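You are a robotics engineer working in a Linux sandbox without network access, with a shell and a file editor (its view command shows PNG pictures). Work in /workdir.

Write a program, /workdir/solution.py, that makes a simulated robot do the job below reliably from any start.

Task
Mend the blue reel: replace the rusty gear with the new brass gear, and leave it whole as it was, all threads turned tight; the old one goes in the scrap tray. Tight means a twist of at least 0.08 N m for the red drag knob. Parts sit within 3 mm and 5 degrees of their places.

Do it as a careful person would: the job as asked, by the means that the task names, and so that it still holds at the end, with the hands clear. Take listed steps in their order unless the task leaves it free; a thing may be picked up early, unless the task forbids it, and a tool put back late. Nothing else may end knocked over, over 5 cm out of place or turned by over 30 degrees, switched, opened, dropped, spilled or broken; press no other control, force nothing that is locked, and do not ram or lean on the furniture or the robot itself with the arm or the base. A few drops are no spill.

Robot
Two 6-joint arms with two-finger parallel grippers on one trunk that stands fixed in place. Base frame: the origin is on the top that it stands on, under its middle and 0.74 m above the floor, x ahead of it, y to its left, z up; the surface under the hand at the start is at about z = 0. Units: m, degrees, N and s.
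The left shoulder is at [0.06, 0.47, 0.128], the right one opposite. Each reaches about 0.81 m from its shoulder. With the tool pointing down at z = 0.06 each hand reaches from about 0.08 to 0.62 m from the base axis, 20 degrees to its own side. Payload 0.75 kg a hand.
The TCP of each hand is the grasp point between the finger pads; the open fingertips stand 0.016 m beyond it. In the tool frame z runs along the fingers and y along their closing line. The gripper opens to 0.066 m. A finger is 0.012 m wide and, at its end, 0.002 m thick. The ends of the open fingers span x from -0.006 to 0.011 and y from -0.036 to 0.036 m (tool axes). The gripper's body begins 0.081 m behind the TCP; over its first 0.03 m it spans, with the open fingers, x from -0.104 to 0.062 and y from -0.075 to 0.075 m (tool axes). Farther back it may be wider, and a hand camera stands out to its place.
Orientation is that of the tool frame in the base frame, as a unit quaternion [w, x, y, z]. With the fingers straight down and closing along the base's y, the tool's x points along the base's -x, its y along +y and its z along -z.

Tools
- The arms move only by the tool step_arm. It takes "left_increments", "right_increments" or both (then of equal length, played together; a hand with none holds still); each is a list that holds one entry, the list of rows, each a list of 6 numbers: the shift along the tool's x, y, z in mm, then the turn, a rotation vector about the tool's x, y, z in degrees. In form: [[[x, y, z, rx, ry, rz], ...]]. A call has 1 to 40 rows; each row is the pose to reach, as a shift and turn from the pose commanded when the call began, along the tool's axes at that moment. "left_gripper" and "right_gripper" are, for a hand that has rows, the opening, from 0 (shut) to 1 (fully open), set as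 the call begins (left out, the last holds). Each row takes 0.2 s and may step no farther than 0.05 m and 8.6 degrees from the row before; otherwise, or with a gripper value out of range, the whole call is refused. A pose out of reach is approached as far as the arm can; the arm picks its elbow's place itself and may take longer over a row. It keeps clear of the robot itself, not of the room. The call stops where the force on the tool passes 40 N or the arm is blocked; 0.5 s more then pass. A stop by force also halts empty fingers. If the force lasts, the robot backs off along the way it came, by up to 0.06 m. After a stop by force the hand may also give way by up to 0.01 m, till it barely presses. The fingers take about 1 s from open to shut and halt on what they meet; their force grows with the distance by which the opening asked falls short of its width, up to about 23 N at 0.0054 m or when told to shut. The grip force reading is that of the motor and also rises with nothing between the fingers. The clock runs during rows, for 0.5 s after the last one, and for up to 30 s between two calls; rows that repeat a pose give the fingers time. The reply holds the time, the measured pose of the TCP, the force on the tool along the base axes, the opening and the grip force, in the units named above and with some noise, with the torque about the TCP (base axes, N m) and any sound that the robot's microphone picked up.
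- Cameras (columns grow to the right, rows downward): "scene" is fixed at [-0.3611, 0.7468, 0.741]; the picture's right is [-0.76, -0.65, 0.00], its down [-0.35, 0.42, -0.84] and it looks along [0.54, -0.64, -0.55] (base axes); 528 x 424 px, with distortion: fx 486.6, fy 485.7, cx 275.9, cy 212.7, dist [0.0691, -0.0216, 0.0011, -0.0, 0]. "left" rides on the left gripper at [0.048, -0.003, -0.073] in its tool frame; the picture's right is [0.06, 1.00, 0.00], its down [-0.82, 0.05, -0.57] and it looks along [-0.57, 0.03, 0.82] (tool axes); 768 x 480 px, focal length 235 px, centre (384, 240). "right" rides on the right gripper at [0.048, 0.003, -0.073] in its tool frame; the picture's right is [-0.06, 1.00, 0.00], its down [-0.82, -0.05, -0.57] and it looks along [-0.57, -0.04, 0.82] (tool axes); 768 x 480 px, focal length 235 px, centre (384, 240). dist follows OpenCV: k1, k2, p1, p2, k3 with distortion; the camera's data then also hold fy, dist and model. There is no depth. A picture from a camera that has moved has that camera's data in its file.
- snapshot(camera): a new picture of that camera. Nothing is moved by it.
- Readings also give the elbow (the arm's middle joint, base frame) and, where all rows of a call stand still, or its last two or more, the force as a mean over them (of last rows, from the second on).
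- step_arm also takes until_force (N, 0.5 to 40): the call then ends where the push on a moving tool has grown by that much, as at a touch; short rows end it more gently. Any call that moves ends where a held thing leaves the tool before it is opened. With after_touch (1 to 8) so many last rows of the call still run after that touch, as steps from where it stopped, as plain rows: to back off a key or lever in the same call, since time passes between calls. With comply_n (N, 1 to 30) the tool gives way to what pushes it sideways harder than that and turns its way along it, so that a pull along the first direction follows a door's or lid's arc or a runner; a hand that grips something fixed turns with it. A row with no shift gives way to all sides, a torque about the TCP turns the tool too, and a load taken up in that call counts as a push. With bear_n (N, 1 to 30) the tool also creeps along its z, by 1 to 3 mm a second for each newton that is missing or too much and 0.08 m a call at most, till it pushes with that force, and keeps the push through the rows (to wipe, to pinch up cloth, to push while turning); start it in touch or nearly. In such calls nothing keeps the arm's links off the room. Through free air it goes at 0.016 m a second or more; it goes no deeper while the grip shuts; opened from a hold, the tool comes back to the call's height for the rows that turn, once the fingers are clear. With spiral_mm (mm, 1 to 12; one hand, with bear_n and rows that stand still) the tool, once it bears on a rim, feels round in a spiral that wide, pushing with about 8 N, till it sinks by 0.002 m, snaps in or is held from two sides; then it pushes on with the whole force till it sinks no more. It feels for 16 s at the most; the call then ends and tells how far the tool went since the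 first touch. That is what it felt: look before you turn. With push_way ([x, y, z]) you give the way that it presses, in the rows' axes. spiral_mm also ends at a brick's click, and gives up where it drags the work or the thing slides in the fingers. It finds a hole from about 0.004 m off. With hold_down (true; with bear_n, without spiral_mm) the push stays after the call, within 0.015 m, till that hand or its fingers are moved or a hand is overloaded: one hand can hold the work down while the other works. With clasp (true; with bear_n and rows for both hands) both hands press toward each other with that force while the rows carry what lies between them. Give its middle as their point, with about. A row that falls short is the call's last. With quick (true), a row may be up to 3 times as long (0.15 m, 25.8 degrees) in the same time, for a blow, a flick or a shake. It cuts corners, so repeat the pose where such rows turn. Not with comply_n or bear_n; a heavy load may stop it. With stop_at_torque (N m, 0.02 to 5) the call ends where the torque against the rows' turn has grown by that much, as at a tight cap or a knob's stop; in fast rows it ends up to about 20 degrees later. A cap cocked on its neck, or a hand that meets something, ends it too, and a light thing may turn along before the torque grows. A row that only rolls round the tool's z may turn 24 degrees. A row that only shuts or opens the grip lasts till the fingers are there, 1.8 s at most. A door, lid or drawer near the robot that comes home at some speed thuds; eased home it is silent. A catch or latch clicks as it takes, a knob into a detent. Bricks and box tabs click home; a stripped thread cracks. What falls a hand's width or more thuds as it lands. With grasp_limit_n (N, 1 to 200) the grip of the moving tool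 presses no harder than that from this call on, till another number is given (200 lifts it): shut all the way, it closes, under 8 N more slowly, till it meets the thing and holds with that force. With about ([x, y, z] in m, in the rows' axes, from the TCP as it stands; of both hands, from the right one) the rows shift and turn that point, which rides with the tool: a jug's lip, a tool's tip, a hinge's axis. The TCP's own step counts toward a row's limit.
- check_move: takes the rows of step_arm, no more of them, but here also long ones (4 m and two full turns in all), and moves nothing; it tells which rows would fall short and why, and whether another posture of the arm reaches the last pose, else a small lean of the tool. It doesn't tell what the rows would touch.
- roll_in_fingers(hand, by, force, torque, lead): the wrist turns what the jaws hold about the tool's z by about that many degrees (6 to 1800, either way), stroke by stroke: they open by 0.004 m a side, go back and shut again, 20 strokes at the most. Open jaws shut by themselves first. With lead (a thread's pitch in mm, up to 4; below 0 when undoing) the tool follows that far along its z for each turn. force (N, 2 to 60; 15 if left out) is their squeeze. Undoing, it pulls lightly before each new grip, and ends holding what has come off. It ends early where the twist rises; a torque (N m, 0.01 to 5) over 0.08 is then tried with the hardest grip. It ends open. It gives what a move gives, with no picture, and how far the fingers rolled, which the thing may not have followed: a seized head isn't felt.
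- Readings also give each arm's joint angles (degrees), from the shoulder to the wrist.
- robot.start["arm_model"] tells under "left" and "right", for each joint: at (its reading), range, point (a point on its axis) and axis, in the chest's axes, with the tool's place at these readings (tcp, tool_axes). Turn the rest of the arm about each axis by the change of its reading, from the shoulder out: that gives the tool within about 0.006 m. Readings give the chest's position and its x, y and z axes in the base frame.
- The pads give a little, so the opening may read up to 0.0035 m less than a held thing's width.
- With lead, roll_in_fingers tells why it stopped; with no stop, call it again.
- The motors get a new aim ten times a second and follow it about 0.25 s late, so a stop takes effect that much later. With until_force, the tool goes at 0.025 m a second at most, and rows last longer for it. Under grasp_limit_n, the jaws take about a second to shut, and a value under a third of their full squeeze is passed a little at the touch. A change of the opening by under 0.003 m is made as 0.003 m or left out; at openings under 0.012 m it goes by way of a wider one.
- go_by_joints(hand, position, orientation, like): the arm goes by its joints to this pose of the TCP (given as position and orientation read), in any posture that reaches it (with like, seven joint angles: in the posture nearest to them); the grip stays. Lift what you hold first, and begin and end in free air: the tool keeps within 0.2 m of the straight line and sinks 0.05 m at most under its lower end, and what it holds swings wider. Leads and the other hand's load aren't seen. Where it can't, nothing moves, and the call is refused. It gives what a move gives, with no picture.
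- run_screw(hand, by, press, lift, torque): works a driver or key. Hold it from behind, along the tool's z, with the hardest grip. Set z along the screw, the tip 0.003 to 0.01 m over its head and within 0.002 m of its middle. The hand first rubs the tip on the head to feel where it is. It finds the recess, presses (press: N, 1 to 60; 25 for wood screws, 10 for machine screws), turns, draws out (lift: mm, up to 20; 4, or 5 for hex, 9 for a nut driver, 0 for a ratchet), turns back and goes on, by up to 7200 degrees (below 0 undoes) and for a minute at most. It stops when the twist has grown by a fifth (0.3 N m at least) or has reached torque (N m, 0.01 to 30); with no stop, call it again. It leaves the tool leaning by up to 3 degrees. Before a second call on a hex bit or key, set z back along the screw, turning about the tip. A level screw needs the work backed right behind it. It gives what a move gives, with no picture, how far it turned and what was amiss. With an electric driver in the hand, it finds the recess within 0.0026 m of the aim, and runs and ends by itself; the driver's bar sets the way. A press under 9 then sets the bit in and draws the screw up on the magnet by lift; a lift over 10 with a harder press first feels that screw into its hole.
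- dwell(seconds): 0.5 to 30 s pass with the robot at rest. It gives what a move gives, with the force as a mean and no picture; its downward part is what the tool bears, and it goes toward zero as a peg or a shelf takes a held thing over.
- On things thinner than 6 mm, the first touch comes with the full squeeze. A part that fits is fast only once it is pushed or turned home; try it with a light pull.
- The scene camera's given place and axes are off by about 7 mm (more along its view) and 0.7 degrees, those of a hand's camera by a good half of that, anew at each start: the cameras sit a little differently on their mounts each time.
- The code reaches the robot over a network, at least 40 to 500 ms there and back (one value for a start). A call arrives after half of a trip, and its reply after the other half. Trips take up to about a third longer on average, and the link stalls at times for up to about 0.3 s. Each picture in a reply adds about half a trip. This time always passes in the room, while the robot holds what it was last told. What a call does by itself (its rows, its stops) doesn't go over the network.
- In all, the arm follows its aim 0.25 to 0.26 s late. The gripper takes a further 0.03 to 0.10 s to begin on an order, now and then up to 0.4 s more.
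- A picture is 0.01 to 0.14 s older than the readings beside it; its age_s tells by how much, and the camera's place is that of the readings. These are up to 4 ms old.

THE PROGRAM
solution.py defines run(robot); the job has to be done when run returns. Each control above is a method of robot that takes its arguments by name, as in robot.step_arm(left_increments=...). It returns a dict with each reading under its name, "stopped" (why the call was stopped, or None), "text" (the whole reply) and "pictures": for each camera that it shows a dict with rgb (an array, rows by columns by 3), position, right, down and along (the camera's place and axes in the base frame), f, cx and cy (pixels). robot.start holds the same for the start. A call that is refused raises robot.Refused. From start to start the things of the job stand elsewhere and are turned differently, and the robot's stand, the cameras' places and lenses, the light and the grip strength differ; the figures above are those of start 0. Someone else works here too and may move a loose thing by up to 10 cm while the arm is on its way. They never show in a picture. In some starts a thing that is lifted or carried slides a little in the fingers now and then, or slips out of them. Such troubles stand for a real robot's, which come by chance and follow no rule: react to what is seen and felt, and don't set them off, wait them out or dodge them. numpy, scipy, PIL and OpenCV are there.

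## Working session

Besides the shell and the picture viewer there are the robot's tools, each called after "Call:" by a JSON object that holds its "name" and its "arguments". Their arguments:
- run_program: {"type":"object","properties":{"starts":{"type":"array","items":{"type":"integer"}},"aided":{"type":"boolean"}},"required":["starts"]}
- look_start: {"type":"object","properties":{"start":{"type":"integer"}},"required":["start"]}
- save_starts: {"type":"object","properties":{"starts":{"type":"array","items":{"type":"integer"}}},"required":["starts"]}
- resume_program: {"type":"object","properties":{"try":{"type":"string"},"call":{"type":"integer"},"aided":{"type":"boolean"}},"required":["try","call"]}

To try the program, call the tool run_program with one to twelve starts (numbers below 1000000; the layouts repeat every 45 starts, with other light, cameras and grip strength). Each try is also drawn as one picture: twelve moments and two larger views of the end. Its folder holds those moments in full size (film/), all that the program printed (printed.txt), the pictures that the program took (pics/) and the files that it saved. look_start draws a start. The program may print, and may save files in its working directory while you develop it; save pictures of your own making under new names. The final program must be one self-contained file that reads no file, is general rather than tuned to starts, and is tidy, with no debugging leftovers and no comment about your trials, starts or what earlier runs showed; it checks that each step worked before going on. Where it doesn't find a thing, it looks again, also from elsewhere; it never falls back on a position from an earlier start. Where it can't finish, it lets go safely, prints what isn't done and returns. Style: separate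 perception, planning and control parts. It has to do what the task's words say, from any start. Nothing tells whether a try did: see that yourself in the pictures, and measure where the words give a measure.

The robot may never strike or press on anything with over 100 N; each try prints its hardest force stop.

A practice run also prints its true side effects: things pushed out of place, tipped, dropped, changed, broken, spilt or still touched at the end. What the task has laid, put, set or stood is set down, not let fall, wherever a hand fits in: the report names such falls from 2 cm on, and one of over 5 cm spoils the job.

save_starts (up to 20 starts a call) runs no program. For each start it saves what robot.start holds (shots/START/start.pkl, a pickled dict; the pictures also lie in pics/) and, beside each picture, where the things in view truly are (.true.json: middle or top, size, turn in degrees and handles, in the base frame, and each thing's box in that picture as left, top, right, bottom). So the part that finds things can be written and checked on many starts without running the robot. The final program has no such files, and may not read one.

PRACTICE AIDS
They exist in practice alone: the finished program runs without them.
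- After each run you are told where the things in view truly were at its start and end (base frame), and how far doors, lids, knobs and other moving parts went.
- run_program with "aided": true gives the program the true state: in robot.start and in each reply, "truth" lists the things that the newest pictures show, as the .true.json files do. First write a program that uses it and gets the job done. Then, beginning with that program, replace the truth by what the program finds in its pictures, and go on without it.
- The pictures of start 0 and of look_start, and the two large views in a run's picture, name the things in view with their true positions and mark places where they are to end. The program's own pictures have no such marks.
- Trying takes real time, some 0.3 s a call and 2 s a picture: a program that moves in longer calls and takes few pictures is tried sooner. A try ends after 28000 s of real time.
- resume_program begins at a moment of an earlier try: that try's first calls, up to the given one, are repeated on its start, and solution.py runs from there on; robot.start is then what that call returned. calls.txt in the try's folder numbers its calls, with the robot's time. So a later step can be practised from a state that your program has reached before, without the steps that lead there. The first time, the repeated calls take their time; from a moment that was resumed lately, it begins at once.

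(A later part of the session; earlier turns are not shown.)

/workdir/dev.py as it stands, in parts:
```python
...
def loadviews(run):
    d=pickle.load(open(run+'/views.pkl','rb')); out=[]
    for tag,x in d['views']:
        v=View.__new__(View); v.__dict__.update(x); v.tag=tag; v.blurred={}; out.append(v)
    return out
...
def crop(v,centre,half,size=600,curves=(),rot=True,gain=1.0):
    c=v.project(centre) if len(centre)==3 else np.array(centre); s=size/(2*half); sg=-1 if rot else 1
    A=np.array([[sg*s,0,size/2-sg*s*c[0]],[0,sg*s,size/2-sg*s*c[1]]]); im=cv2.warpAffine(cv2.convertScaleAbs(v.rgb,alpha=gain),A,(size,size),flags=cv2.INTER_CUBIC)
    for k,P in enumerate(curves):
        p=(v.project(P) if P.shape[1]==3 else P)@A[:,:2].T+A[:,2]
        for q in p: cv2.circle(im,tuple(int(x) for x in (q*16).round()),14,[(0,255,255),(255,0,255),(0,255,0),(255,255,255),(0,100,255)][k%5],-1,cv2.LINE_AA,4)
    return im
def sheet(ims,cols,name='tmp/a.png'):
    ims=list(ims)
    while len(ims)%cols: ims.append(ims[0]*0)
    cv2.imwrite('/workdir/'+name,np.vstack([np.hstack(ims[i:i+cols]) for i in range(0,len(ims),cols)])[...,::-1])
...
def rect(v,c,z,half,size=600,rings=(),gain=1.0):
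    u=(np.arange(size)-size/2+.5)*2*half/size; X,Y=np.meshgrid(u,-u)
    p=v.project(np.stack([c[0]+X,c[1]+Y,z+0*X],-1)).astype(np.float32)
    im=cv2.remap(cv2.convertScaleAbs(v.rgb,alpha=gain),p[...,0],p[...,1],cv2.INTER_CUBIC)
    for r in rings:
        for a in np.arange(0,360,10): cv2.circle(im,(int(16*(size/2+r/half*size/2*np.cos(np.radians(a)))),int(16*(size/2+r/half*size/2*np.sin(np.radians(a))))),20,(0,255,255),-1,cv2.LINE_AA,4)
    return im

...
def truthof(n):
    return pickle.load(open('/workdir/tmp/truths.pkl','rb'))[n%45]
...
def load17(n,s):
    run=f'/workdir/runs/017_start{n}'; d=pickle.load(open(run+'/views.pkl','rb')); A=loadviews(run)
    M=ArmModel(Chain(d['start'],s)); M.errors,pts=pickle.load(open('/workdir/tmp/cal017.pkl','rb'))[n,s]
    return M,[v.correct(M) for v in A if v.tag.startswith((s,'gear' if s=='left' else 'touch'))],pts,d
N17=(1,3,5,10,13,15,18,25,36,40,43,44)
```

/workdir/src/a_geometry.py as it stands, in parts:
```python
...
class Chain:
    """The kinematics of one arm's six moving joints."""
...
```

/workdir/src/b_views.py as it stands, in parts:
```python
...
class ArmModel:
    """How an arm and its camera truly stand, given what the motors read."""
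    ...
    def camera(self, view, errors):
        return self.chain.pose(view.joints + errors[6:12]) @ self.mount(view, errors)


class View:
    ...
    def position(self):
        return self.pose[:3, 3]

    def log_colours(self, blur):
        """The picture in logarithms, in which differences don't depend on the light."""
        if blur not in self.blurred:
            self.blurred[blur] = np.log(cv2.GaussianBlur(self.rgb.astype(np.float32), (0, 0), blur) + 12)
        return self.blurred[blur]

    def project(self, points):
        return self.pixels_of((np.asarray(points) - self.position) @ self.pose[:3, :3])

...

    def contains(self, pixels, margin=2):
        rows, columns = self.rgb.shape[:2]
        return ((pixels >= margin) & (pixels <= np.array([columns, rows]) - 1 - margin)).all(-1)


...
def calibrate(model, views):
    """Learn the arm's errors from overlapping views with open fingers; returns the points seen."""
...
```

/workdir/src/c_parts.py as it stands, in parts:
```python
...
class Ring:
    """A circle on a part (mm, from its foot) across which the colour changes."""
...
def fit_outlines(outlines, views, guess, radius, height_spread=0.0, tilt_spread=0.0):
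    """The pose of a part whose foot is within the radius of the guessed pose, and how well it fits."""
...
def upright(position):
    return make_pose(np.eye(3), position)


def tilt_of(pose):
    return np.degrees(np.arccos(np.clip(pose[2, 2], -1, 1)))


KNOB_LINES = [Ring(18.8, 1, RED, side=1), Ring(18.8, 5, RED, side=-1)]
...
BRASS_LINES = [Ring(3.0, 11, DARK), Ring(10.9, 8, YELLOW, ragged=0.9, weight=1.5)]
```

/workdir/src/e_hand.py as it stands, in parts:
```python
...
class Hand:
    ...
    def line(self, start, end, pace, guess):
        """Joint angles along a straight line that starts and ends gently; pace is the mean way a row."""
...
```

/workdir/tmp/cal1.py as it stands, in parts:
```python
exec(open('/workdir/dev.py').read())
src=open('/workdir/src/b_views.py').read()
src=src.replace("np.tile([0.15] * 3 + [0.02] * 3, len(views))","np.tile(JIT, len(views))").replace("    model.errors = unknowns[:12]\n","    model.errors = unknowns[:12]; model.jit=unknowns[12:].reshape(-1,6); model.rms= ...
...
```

```bash
cd /workdir && cat > tmp/g3.py <<'E'
exec(open('/workdir/dev.py').read())
ims=[]
for n in (1,36,44):
    M,V,pts,d=load17(n,'left'); t=truthof(n)['brass gear']; g=np.array(t['centre'])-[0,0,.0055]
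    G=[v for v in V if v.tag in('gear hover','gear down')]
    P,s2=fit_outlines([Ring(2.9,11,DARK)],G,upright(g),.018,.004); f=P[:3,3]
    best=[]
    for z in np.arange(5,11,.25):
        R=np.array([rect(v,f,f[2]+z*MM,.014,112).astype(float)[...,1] for v in G]); u=(np.arange(112)-55.5)/4; r=np.hypot(*np.meshgrid(u,u)); m=(r>9.5)&(r<12.3)
        X=R[:,m]; best.append((np.corrcoef(X).mean(),z))
    print(n,max(best),f-g); z=max(best)[1]
    for v in G: ims.append(rect(v,f,f[2]+z*MM,.014,420,rings=(.010,.012),gain=1.4))
sheet(ims,4)
E
python tmp/g3.py
```

```text
1 (np.float64(0.38383710725034403), np.float64(7.5)) [0.003  0.0082 0.001 ]
36 (np.float64(0.7860228365784185), np.float64(8.0)) [ 0.006   0.0018 -0.    ]
44 (np.float64(0.612030047395538), np.float64(8.0)) [0.0106 0.0052 0.001 ]
```

View /workdir/tmp/a.png

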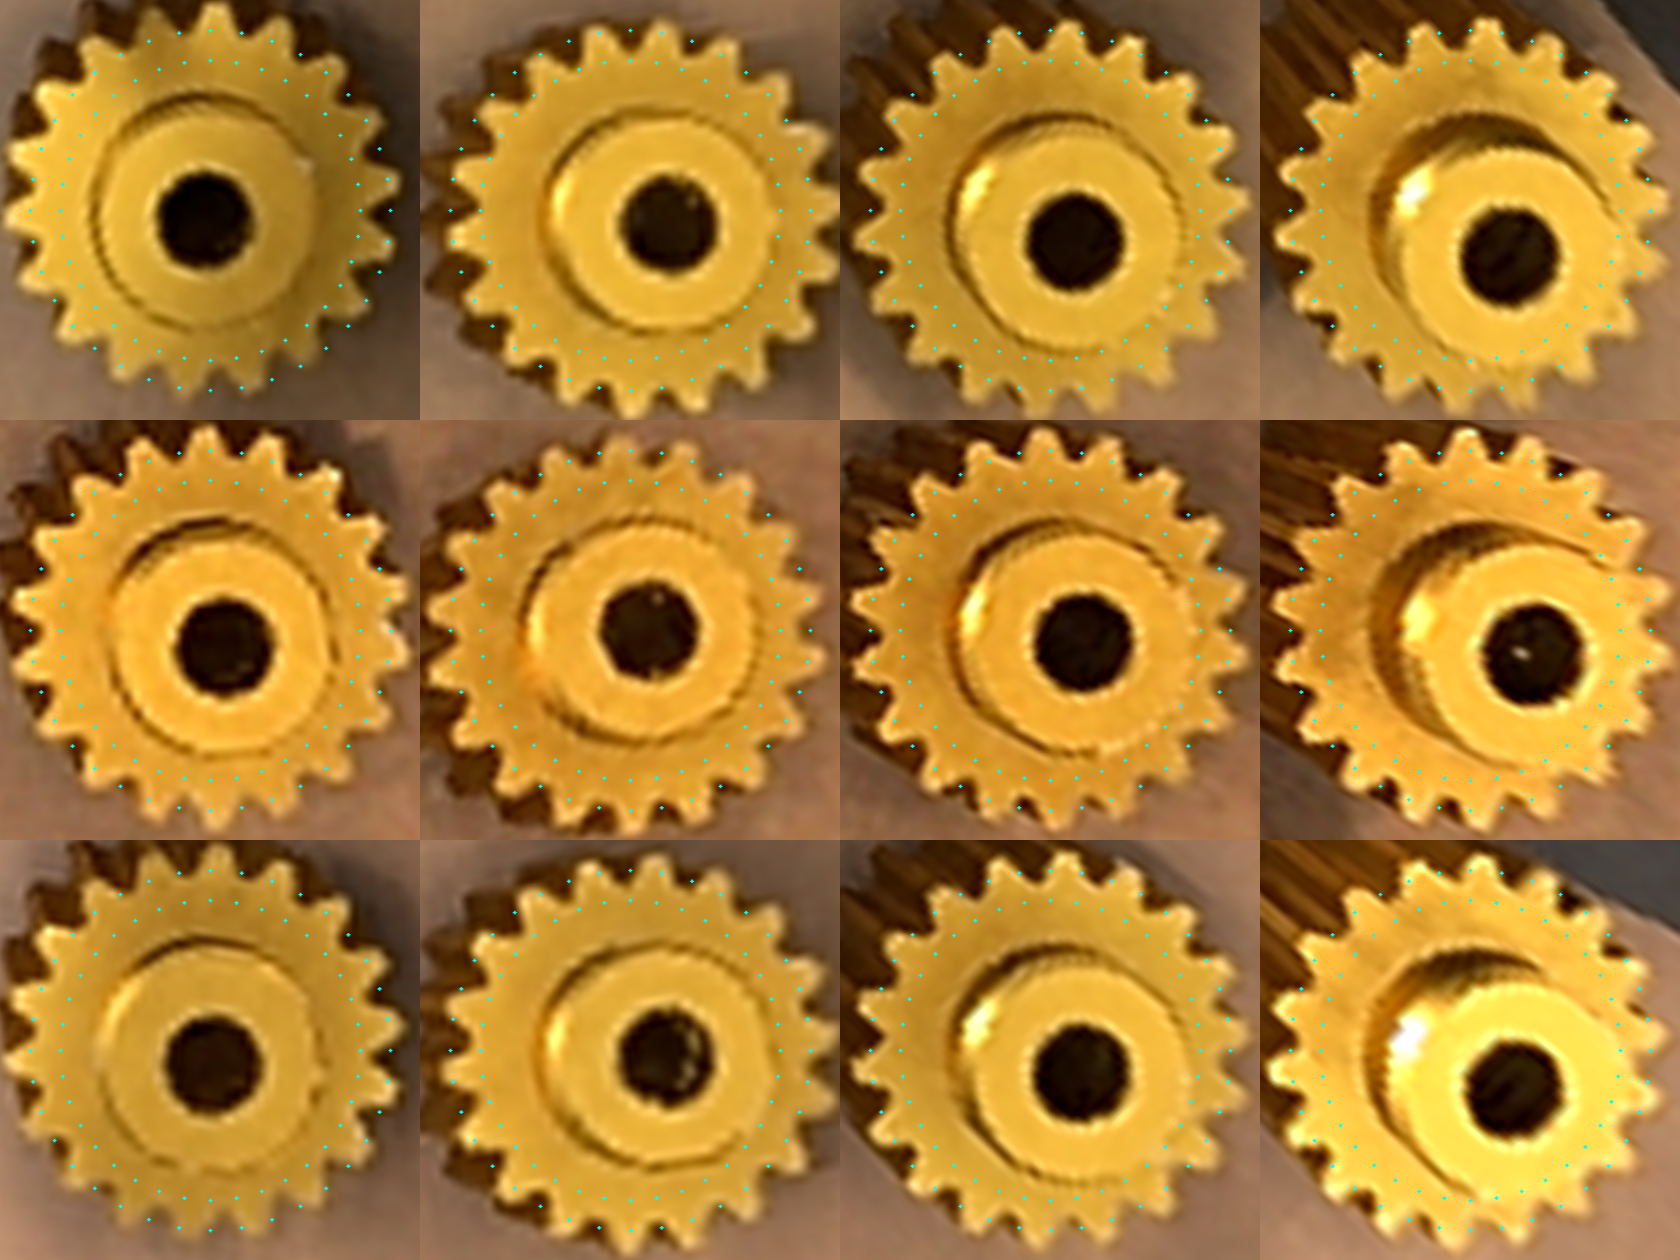

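```bash
cd /workdir && cat > tmp/g2.py <<'E'
exec(open('/workdir/dev.py').read())
D={n:load17(n,'left') for n in N17}
GOLD=np.array([.4,.6,-.5])
var={'12':[Ring(3.1,11,DARK),Ring(12,8,GOLD,ragged=.9,weight=1.5)],
'12r.3':[Ring(3.1,11,DARK),Ring(12,8,GOLD,ragged=.3,weight=1.5)],
'12r0':[Ring(3.2,11,DARK),Ring(12,8,GOLD,weight=1.5)],
'12.3r.3':[Ring(3.2,11,DARK),Ring(12.3,8,GOLD,ragged=.3,weight=1.5)],
'12.3r0':[Ring(3.3,11,DARK),Ring(12.3,8,GOLD,weight=1.5)],
'12.3y':[Ring(3.2,11,DARK),Ring(12.3,8,YELLOW,ragged=.3,weight=1.5)],
}
for k,L in var.items():
    out=[];ss=[];zs=[]
    for n in N17:
        M,V,pts,d=D[n]; t=truthof(n)['brass gear']; g=np.array(t['centre'])-[0,0,.0055]
        G=[v for v in V if v.tag=='gear hover']
        P,s2=fit_outlines(L,G,upright(g),.018,.004,8); out.append(tilt_of(P)); ss.append(s2); zs.append((P[2,3]-g[2])*1e3)
    print(k,np.round(out,1),'%.3f'%np.mean(ss),np.round(zs,1))
print([truthof(n)['brass gear']['tilt'] for n in N17])
E
python tmp/g2.py
```

```text
12 [ 2.7  0.3 15.6  0.4  1.1  2.  17.3  2.4  2.3  0.2 17.9  1.8] 0.693 [ 1.5  5.1 -0.2  2.5  2.8 -1.2  2.8  0.5 -0.2  1.1  0.8  1.5]
12r.3 [ 2.   1.  14.2  0.1  1.7  2.8 17.8  2.9  3.3  0.9 17.5  2.5] 0.634 [ 1.8  5.2 -0.4  2.5  3.  -0.9  2.8  0.7 -0.2  1.1  0.7  1.6]
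12r0 [ 2.   0.8 14.6  2.9  4.5  2.5 17.6  2.2  2.8  1.5 17.8  1.8] 0.574 [ 1.7  5.2 -0.5  2.7  3.1 -1.   2.9  0.7 -0.3  1.2  0.6  1.9]
12.3r.3 [ 4.1  1.5 15.5  1.6  2.2  1.4 18.9  1.   1.7  1.8 18.9  2.2] 0.639 [ 1.5  4.9 -0.6  2.4  2.7 -1.2  2.7  0.5 -0.4  0.9  0.7  1.6]
12.3r0 [ 5.6  2.4 15.2  1.5  3.1  1.5 18.9  2.   2.   2.4 19.3  2.5] 0.579 [ 1.4  4.9 -0.7  2.4  2.8 -1.3  2.6  0.6 -0.5  0.9  0.5  1.6]
12.3y [ 6.2  1.4 12.9  8.9  1.   2.2 21.8  1.4  0.7  5.  18.   0.3] 0.593 [ 1.7  4.8 -0.9  2.6  2.6 -0.7  3.3  1.   0.2  0.6  0.8  1.3]
[0, 0, 16, 0, 0, 0, 18, 0, 0, 0, 16, 0]
```

```bash
cd /workdir && sed -i 's/^BRASS_LINES = .*/BRASS_LINES = [Ring(3.1, 11, DARK), Ring(12, 8, GOLD, ragged=0.9, weight=1.5)]/; s/^RED, YELLOW, DARK = .*/RED, YELLOW = np.array([0.7, -1.0, 0.3]), np.array([0.3, 0.7, -1.0])\nGOLD, DARK = np.array([0.4, 0.6, -0.5]), -np.ones(3) \/ 3/' src/c_parts.py && cat > tmp/g4.py <<'E'
exec(open('/workdir/dev.py').read())
for n in N17:
    M,V,pts,d=load17(n,'left'); t=truthof(n)['brass gear']; g=np.array(t['centre'])-[0,0,.0055]
    G=[v for v in V if v.tag=='gear hover']; Dn=[v for v in V if v.tag=='gear down']
    P,s2=fit_outlines(BRASS_LINES,G,upright(g),.018,.004,8)
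    r=[((fit_outlines(BRASS_LINES,[v],P,.005)[0][:3,3]-P[:3,3])*1e3)[:2] for v in G+Dn]
    N=[v for v in V if 'near' in v.tag]; k=np.r_[truthof(n)['gold spool']['centre'][:2],.159]
    K,_=fit_outlines(KNOB_LINES,N,upright(k),.02,.004)
    r2=[((fit_outlines(KNOB_LINES,[v],K,.005)[0][:3,3]-K[:3,3])*1e3)[:2] for v in N]
    M,V,pts,d=load17(n,'right'); N=[v for v in V if 'near' in v.tag]
    K,_=fit_outlines(KNOB_LINES,N,upright(k),.02,.004)
    r3=[((fit_outlines(KNOB_LINES,[v],K,.005)[0][:3,3]-K[:3,3])*1e3)[:2] for v in N]
    print(n,np.round(r,1).ravel(),'knob L',np.linalg.norm(r2,axis=1).round(1),'R',np.linalg.norm(r3,axis=1).round(1))
E
python tmp/g4.py
```

```text
1 [-0.5  1.   0.7 -0.7 -0.2 -0.3 -0.7  0.3] knob L [0.4 0.7 0.5] R [0.4 0.2 0.1 0.2]
3 [-0.  -0.   0.3 -0.  -0.2  0.1 -0.8  0.1] knob L [0.4 0.4 0.1] R [0.2 0.6 0.2 0.2]
5 [-0.1  0.3  0.2 -0.4 -0.1  0.   0.   0.2] knob L [0.7 0.2 0.2] R [0.3 0.7 0.1 0.2]
10 [ 0.1 -0.9 -0.5  0.7  0.3  0.5  0.2  1.3] knob L [1.3 1.3 0.7] R [0.2 0.2 0.3 0. ]
13 [ 0.  -0.2 -0.2  0.3  0.1 -0.   0.1  0.1] knob L [0.5 0.7 0.2] R [0.2 0.5 0.3 0.2]
15 [ 0.  -0.3 -0.4  0.4  0.2 -0.   0.4  0.4] knob L [0.6 0.7 0.5] R [0.4 0.4 0.3 0.2]
18 [ 0.2  0.4 -0.2 -0.1  0.1 -0.1  0.6 -1.5] knob L [0.6 0.5 0.2] R [0.6 0.8 0.5 0.3]
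25 [ 0.2 -0.2 -0.4  0.1  0.1  0.2  0.3 -0.5] knob L [0.6 0.6 0.1] R [0.5 0.7 0.4 0.4]
36 [ 0.   0.1 -0.3 -0.2  0.2  0.1  0.4  0. ] knob L [0.3 0.5 0.2] R [0.5 0.4 0.4 0.2]
40 [-0.3  0.9  0.5 -0.8 -0.2  0.1 -0.7  0.7] knob L [1.1 0.8 0.5] R [0.4 0.4 0.2 0.2]
43 [ 0.1 -0.5 -0.5  0.8  0.2  0.  -0.   0.8] knob L [0.7 0.5 0.1] R [0.1 0.2 0.1 0.1]
44 [-0.4  0.6  0.4 -0.4 -0.1  0.  -0.8  0.1] knob L [0.6 0.9 0.4] R [0.3 0.4 0.3 0.3]
```

```bash
cd /workdir && cat > tmp/cal4.py <<'E'
exec(open('/workdir/dev.py').read())
for s in ('right','left'):
  for n in N17:
    run=f'runs/017_start{n}'; d=pickle.load(open(run+'/views.pkl','rb')); A=loadviews(run)
    V=[v for v in A if v.tag.startswith(s)]; out=[]
    for TIPSIG in (.4,5):
        M=ArmModel(Chain(d['start'],s)); pts=calibrate(M,V); I=M.info
        out+=[(I['tips']*TIPSIG).round(1),M.errors[:3].round(1),'%.3f'%I['rms'],I['jit'][:,:3].std().round(2),I['jit'][:,3:].std().round(3)]
    print(n,*out)
E
python tmp/cal4.py
```

```text
1 [ 0.3 -0.5  0.  -0.4] [ 1.  -3.8 -4.5] 0.282 0.1 0.009 [ 0.9 -1.8 -0.1 -1.4] [ 0.8 -3.2 -5. ] 0.281 0.09 0.008
3 [ 0.3 -0.  -0.4  0.8] [3.6 4.1 3.9] 0.232 0.08 0.006 [ 0.2  0.2 -0.   3.2] [2.8 3.5 4. ] 0.231 0.08 0.006
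5 [ 0.7  0.1 -0.4  0.2] [ 0.9 -1.8 -3.3] 0.277 0.08 0.012 [ 1.   0.2 -0.3  0.2] [ 0.8 -1.8 -3.5] 0.280 0.08 0.012
10 [-0.   0.2 -1.4  0.3] [-1.9 -1.8 -8.5] 0.267 0.09 0.011 [-0.1  0.3 -1.6  0.9] [-2.  -1.9 -8.6] 0.270 0.08 0.01
13 [-0.2  0.  -0.9  0.1] [-1.1  3.8 10.2] 0.230 0.08 0.007 [-0.9 -0.4 -1.8  0.2] [-0.9  3.9 10. ] 0.233 0.07 0.007
15 [ 0.2  0.7 -1.5  0.6] [-3.7  3.1 -2.5] 0.220 0.12 0.016 [-0.1  1.7 -1.8  1.4] [-3.4  2.7 -2.5] 0.221 0.1 0.016
18 [ 0.5  0.3 -0.4  0.4] [ 0.6  3.7 -0. ] 0.266 0.08 0.01 [ 0.3  1.9 -0.6  2.1] [0.8 2.8 0. ] 0.257 0.07 0.008
25 [ 0.3  0.8 -0.5  0.5] [ 0.9  1.2 -0.8] 0.268 0.08 0.009 [-0.3  2.8 -0.6  1.8] [ 1.4  0.3 -0.5] 0.264 0.07 0.007
36 [-0.1  0.3 -0.6  0. ] [ 1.1 -0.7 -9.6] 0.260 0.07 0.008 [-0.4  0.7 -0.8 -0. ] [ 1.4 -0.8 -9.4] 0.259 0.07 0.008
40 [ 0.1  0.3 -0.4  0.3] [-1.3 -0.5  0.6] 0.229 0.06 0.006 [ 0.1  1.4 -0.3  1.2] [-1.3 -0.9  0.7] 0.231 0.06 0.007
43 [ 0.3  0.4 -1.   0.8] [ 0.   1.1 -1.5] 0.278 0.08 0.009 [ 0.1  0.8 -1.   2.1] [-0.3  0.7 -1.4] 0.275 0.06 0.009
44 [-0.1 -0.6 -0.5 -0.3] [  2.6  -3.6 -13.8] 0.267 0.1 0.01 [ 0.4 -2.6 -0.9 -1.9] [  2.4  -2.6 -14.5] 0.270 0.07 0.009
1 [ 0.3  0.4 -0.3  0.5] [-2.8  3.4 -2.5] 0.265 0.09 0.012 [-0.3  3.3 -0.4  3.7] [-2.7  1.8 -2.2] 0.267 0.07 0.011
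3 [ 0.6  0.6 -0.3  0.4] [-2.4  2.8 -0.2] 0.255 0.07 0.007 [-0.   6.3  0.6  5.6] [-2.2  0.1  0.7] 0.246 0.03 0.005
5 [-0.1  0.5 -0.8  0.5] [-0.5  2.9  2.6] 0.218 0.07 0.007 [-2.6  4.5 -0.4  4.9] [-0.2  0.8  4.2] 0.214 0.04 0.004
10 [1.3 0.6 0.4 0.4] [-0.5  1.7  4.3] 0.249 0.1 0.009 [3.7 4.8 5.3 3.6] [-1.8 -0.   5.7] 0.224 0.05 0.006
13 [ 0.8  0.4 -0.5  0.2] [ 5.6  0.  -0.7] 0.268 0.05 0.006 [1.7 3.6 1.  2.8] [ 5.1 -1.4 -0.4] 0.259 0.04 0.006
15 [0.7 0.3 0.1 0.5] [-0.3  2.3 -1. ] 0.228 0.08 0.012 [0.9 4.3 3.1 4.6] [-1.1  0.4  0.7] 0.204 0.07 0.009
18 [-0.5 -0.3  0.2 -0.2] [-0.4 -3.2 -4.1] 0.336 0.07 0.008 [ 0.8 -3.4  1.5 -3. ] [-1.2 -1.5 -4. ] 0.293 0.05 0.007
25 [-0.2 -0.1  0.6 -0.2] [-0.2  1.4  2.6] 0.236 0.06 0.006 [ 1.6 -4.3  1.3 -4.7] [-0.6  3.4  1.9] 0.264 0.06 0.005
36 [-0.5 -0.5  0.3 -0. ] [-3.5 -4.  -0.5] 0.264 0.05 0.005 [-2.3  0.1  3.1  1.7] [-3.9 -4.5  2.4] 0.280 0.05 0.007
40 [-0.6  0.  -0.3  0. ] [-3.6  5.4 -8.6] 0.277 0.07 0.009 [-4.1  3.  -2.6  3.3] [-2.2  3.7 -7.8] 0.234 0.04 0.007
43 [ 0.3 -0.1  0.7  0.1] [ 3.  -1.5 -2.4] 0.233 0.07 0.009 [ 1.1 -0.   1.8  0.2] [ 2.4 -1.5 -2.1] 0.226 0.06 0.008
44 [ 0.1  0.4 -0.5  0.2] [-1.4  1.7 -2.3] 0.239 0.07 0.01 [-2.9  4.5 -1.4  3.9] [-0.3 -0.3 -1.1] 0.230 0.04 0.007
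```

```bash
cd /workdir && cat > tmp/w1.py <<'E'
exec(open('/workdir/dev.py').read())
ims=[]
def chroma(v,blur=1.0):
    c=v.log_colours(blur); return np.stack([c[...,0]-c[...,1],c[...,1]-c[...,2]],-1),c.mean(-1)
for n in N17:
  for s in ('right',):
    M,V,pts,d=load17(n,s); V=[v for v in V if v.tag.startswith(s)]
    X,Y=np.meshgrid(np.arange(0,.4,.005),np.arange(-.45,.45,.005)); G=np.stack([X,Y,0*X],-1).reshape(-1,3)
    S=[]
    for v in V:
        p=v.project(G); ok=v.contains(p); c,b=chroma(v); q=p[ok].round().astype(int); S.append(np.c_[c[q[:,1],q[:,0]],b[q[:,1],q[:,0]]])
    S=np.concatenate(S); Hh,xe,ye=np.histogram2d(S[:,0],S[:,1],bins=100,range=[[-.8,1.2],[-.8,1.2]])
    ims.append(cv2.resize(cv2.applyColorMap(np.uint8(255*np.log1p(Hh.T[::-1])/np.log1p(Hh.max())),cv2.COLORMAP_VIRIDIS)[...,::-1],(300,300),interpolation=cv2.INTER_NEAREST).copy())
    cv2.line(ims[-1],(120,0),(120,300),(255,255,255)); cv2.line(ims[-1],(0,180),(300,180),(255,255,255))
sheet(ims,6)
E
python tmp/w1.py
```

```text
(no output)
```

View /workdir/tmp/a.png

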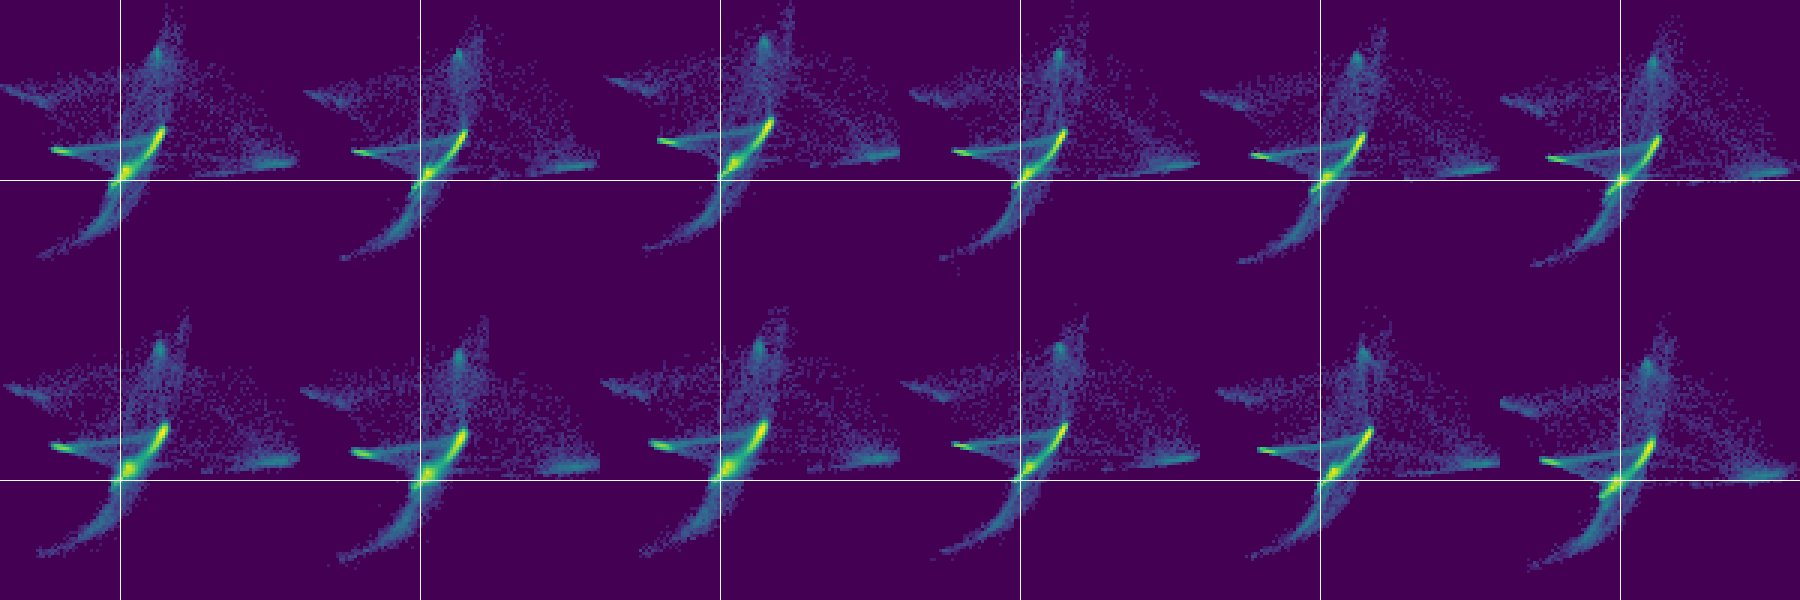

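```bash
cd /workdir && cat > src/c_table.py <<'E'
# =============================================================================
# Perception: the bench, its free room and the tray
# =============================================================================

def tints(view):
    colours = view.log_colours(1.0)
    return colours[..., :2] - colours[..., 1:]


def neutral_tint(views):
    """The tint that grey and white things have in this camera."""
    samples = np.concatenate([tints(view)[::6, ::6][view.rgb[::6, ::6].mean(-1) > 70] for view in views])
    neutral = np.zeros(2)
    for reach in (0.18, 0.12, 0.08, 0.08, 0.06):
        near = np.linalg.norm(samples - neutral, axis=1) < reach
        neutral = np.median(samples[near], axis=0) if near.any() else neutral
    return neutral


class Bench:
    """What a hand's views show of the bench. The room in front of bare wood or mat is free."""

    TALLEST = 0.28

    def __init__(self, views):
        self.neutral = neutral_tint(views)
        self.sights = []
        self.add(views)

    def masks(self, view):
        """The pixels that show bare bench, and those that show grey things."""
        red, yellow = np.moveaxis(tints(view) - self.neutral, -1, 0)
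        wood = (red > 0.1) & (red < 0.42) & (yellow > 0.08) & (yellow < 0.42) & (np.abs(yellow - red) < 0.16)
        mat = (red < -0.15) & (yellow > 0.03) & (yellow < 0.35)
        bare = cv2.morphologyEx((wood | mat).astype(np.uint8), cv2.MORPH_CLOSE, np.ones((4, 4), np.uint8))
        bare = cv2.morphologyEx(bare, cv2.MORPH_OPEN, np.ones((9, 9), np.uint8))
        return bare, (bare == 0) & (np.hypot(red, yellow) < 0.16) & (view.rgb.mean(-1) > 45)

    def add(self, views):
        self.sights += [(view, self.masks(view)[0]) for view in views]

    def is_free(self, points):
        free = points[..., 2] > self.TALLEST
        for view, bare in self.sights:
            free |= view.sample(bare, points) > 0
        return free & (points[..., 2] > -0.01)


E
python - <<'E'
s=open('/workdir/src/b_views.py').read()
s=s.replace('''    def contains(self, pixels, margin=2):''','''    def sample(self, image, points):
        """The values of an image of this view at the points; zero for those out of sight."""
        pixels = self.project(points)
        inside = self.contains(pixels)
        columns, rows = np.moveaxis(np.where(inside[..., None], pixels, 0).round().astype(int), -1, 0)
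        return image[rows, columns] * inside

    def contains(self, pixels, margin=2):''')
open('/workdir/src/b_views.py','w').write(s)
E
cat > tmp/w2.py <<'E'
exec(open('/workdir/dev.py').read())
ims=[]
for n in N17:
  for s in ('left','right'):
    M,V,pts,d=load17(n,s); V=[v for v in V if v.tag.startswith(s)]; B=Bench(V)
    sg=1 if s=='left' else -1
    Y,X=np.meshgrid(np.arange(.6,-.1,-.003) if sg>0 else np.arange(.1,-.6,-.003),np.arange(.55,-.1,-.003))
    im=np.stack([B.is_free(np.stack([X,Y,z+0*X],-1)) for z in (.003,.06,.12)],-1).astype(np.uint8)*255
    im=im.copy(); cv2.putText(im,f'{n}{s[0]}',(5,15),0,.5,(128,128,128),2); ims.append(np.pad(im,((2,2),(2,2),(0,0)),constant_values=128))
sheet(ims,8)
E
python tmp/w2.py
```

```text
(no output)
```

View /workdir/tmp/a.png

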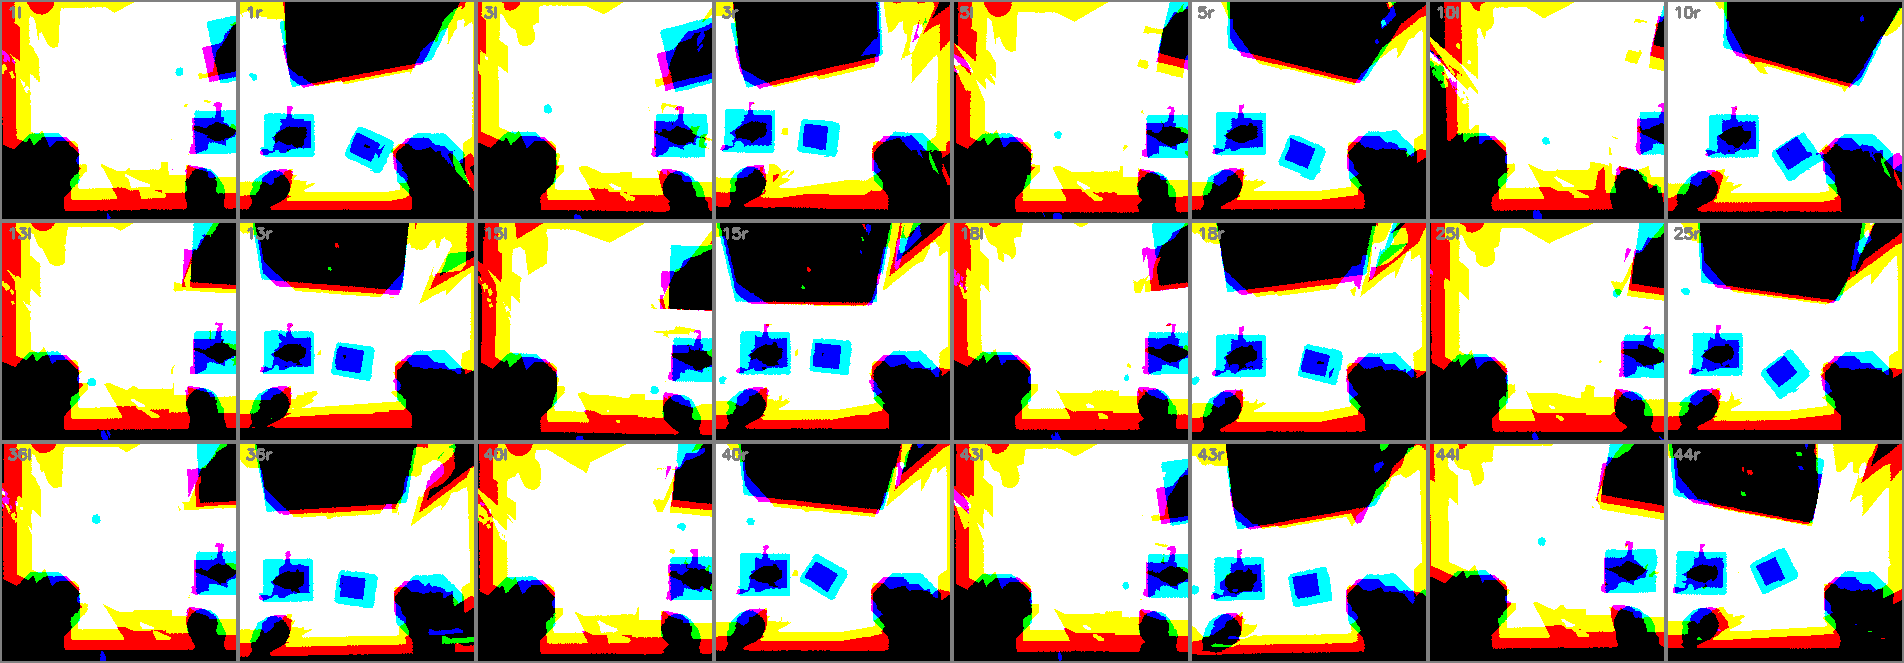

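```bash
cd /workdir && cat > tmp/v4.py <<'E'
exec(open('/workdir/dev.py').read())
ims=[]
import os
for r in ('011','012','013','014','015'):
    if not os.path.exists(f'runs/{r}_start0/views.pkl'): continue
    A=loadviews(f'runs/{r}_start0'); print(r,[v.tag for v in A])
    for v in A:
        if v.contains(v.project(np.array([.155,-.05,.14])),30) and np.linalg.norm(v.position[:2]-[.155,-.05])<.12 and r>='012':
            im=crop(v,np.array([.155,-.05,.145]),75,320,rot=True,gain=1.2).copy(); cv2.putText(im,r+v.tag,(5,15),0,.5,(255,255,0),1); ims.append(im)
sheet(ims[:24],6)
E
python tmp/v4.py
```

```text
011 ['knobfree', 'knobheld', 'knobparked', 'spool top', 'spool grip', 'spool half', 'spool held', 'spoolparked', 'open', 'open', 'open', 'side', 'side']
014 ['above', 'at bearing', 'bearing gripped', 'bearing lifted', 'dip (0, 0)', 'dip (0, 0)', 'dip (0, 1)', 'dip (0, 1.5)', 'dip (2, 0)', 'dip (-2, 0)', 'dip (0, 2)', 'dip (3, 0)', 'dip (-3, 0)', 'dip (0, 3)', 'dip (0, -3)', 'end']
015 ['bearing', 'bearing seated', 'spool hover', 'spool gripped', 'spool over', 'spool seated', 'spool on', 'knob hover', 'knob gripped', 'knob over', 'knob on']
```

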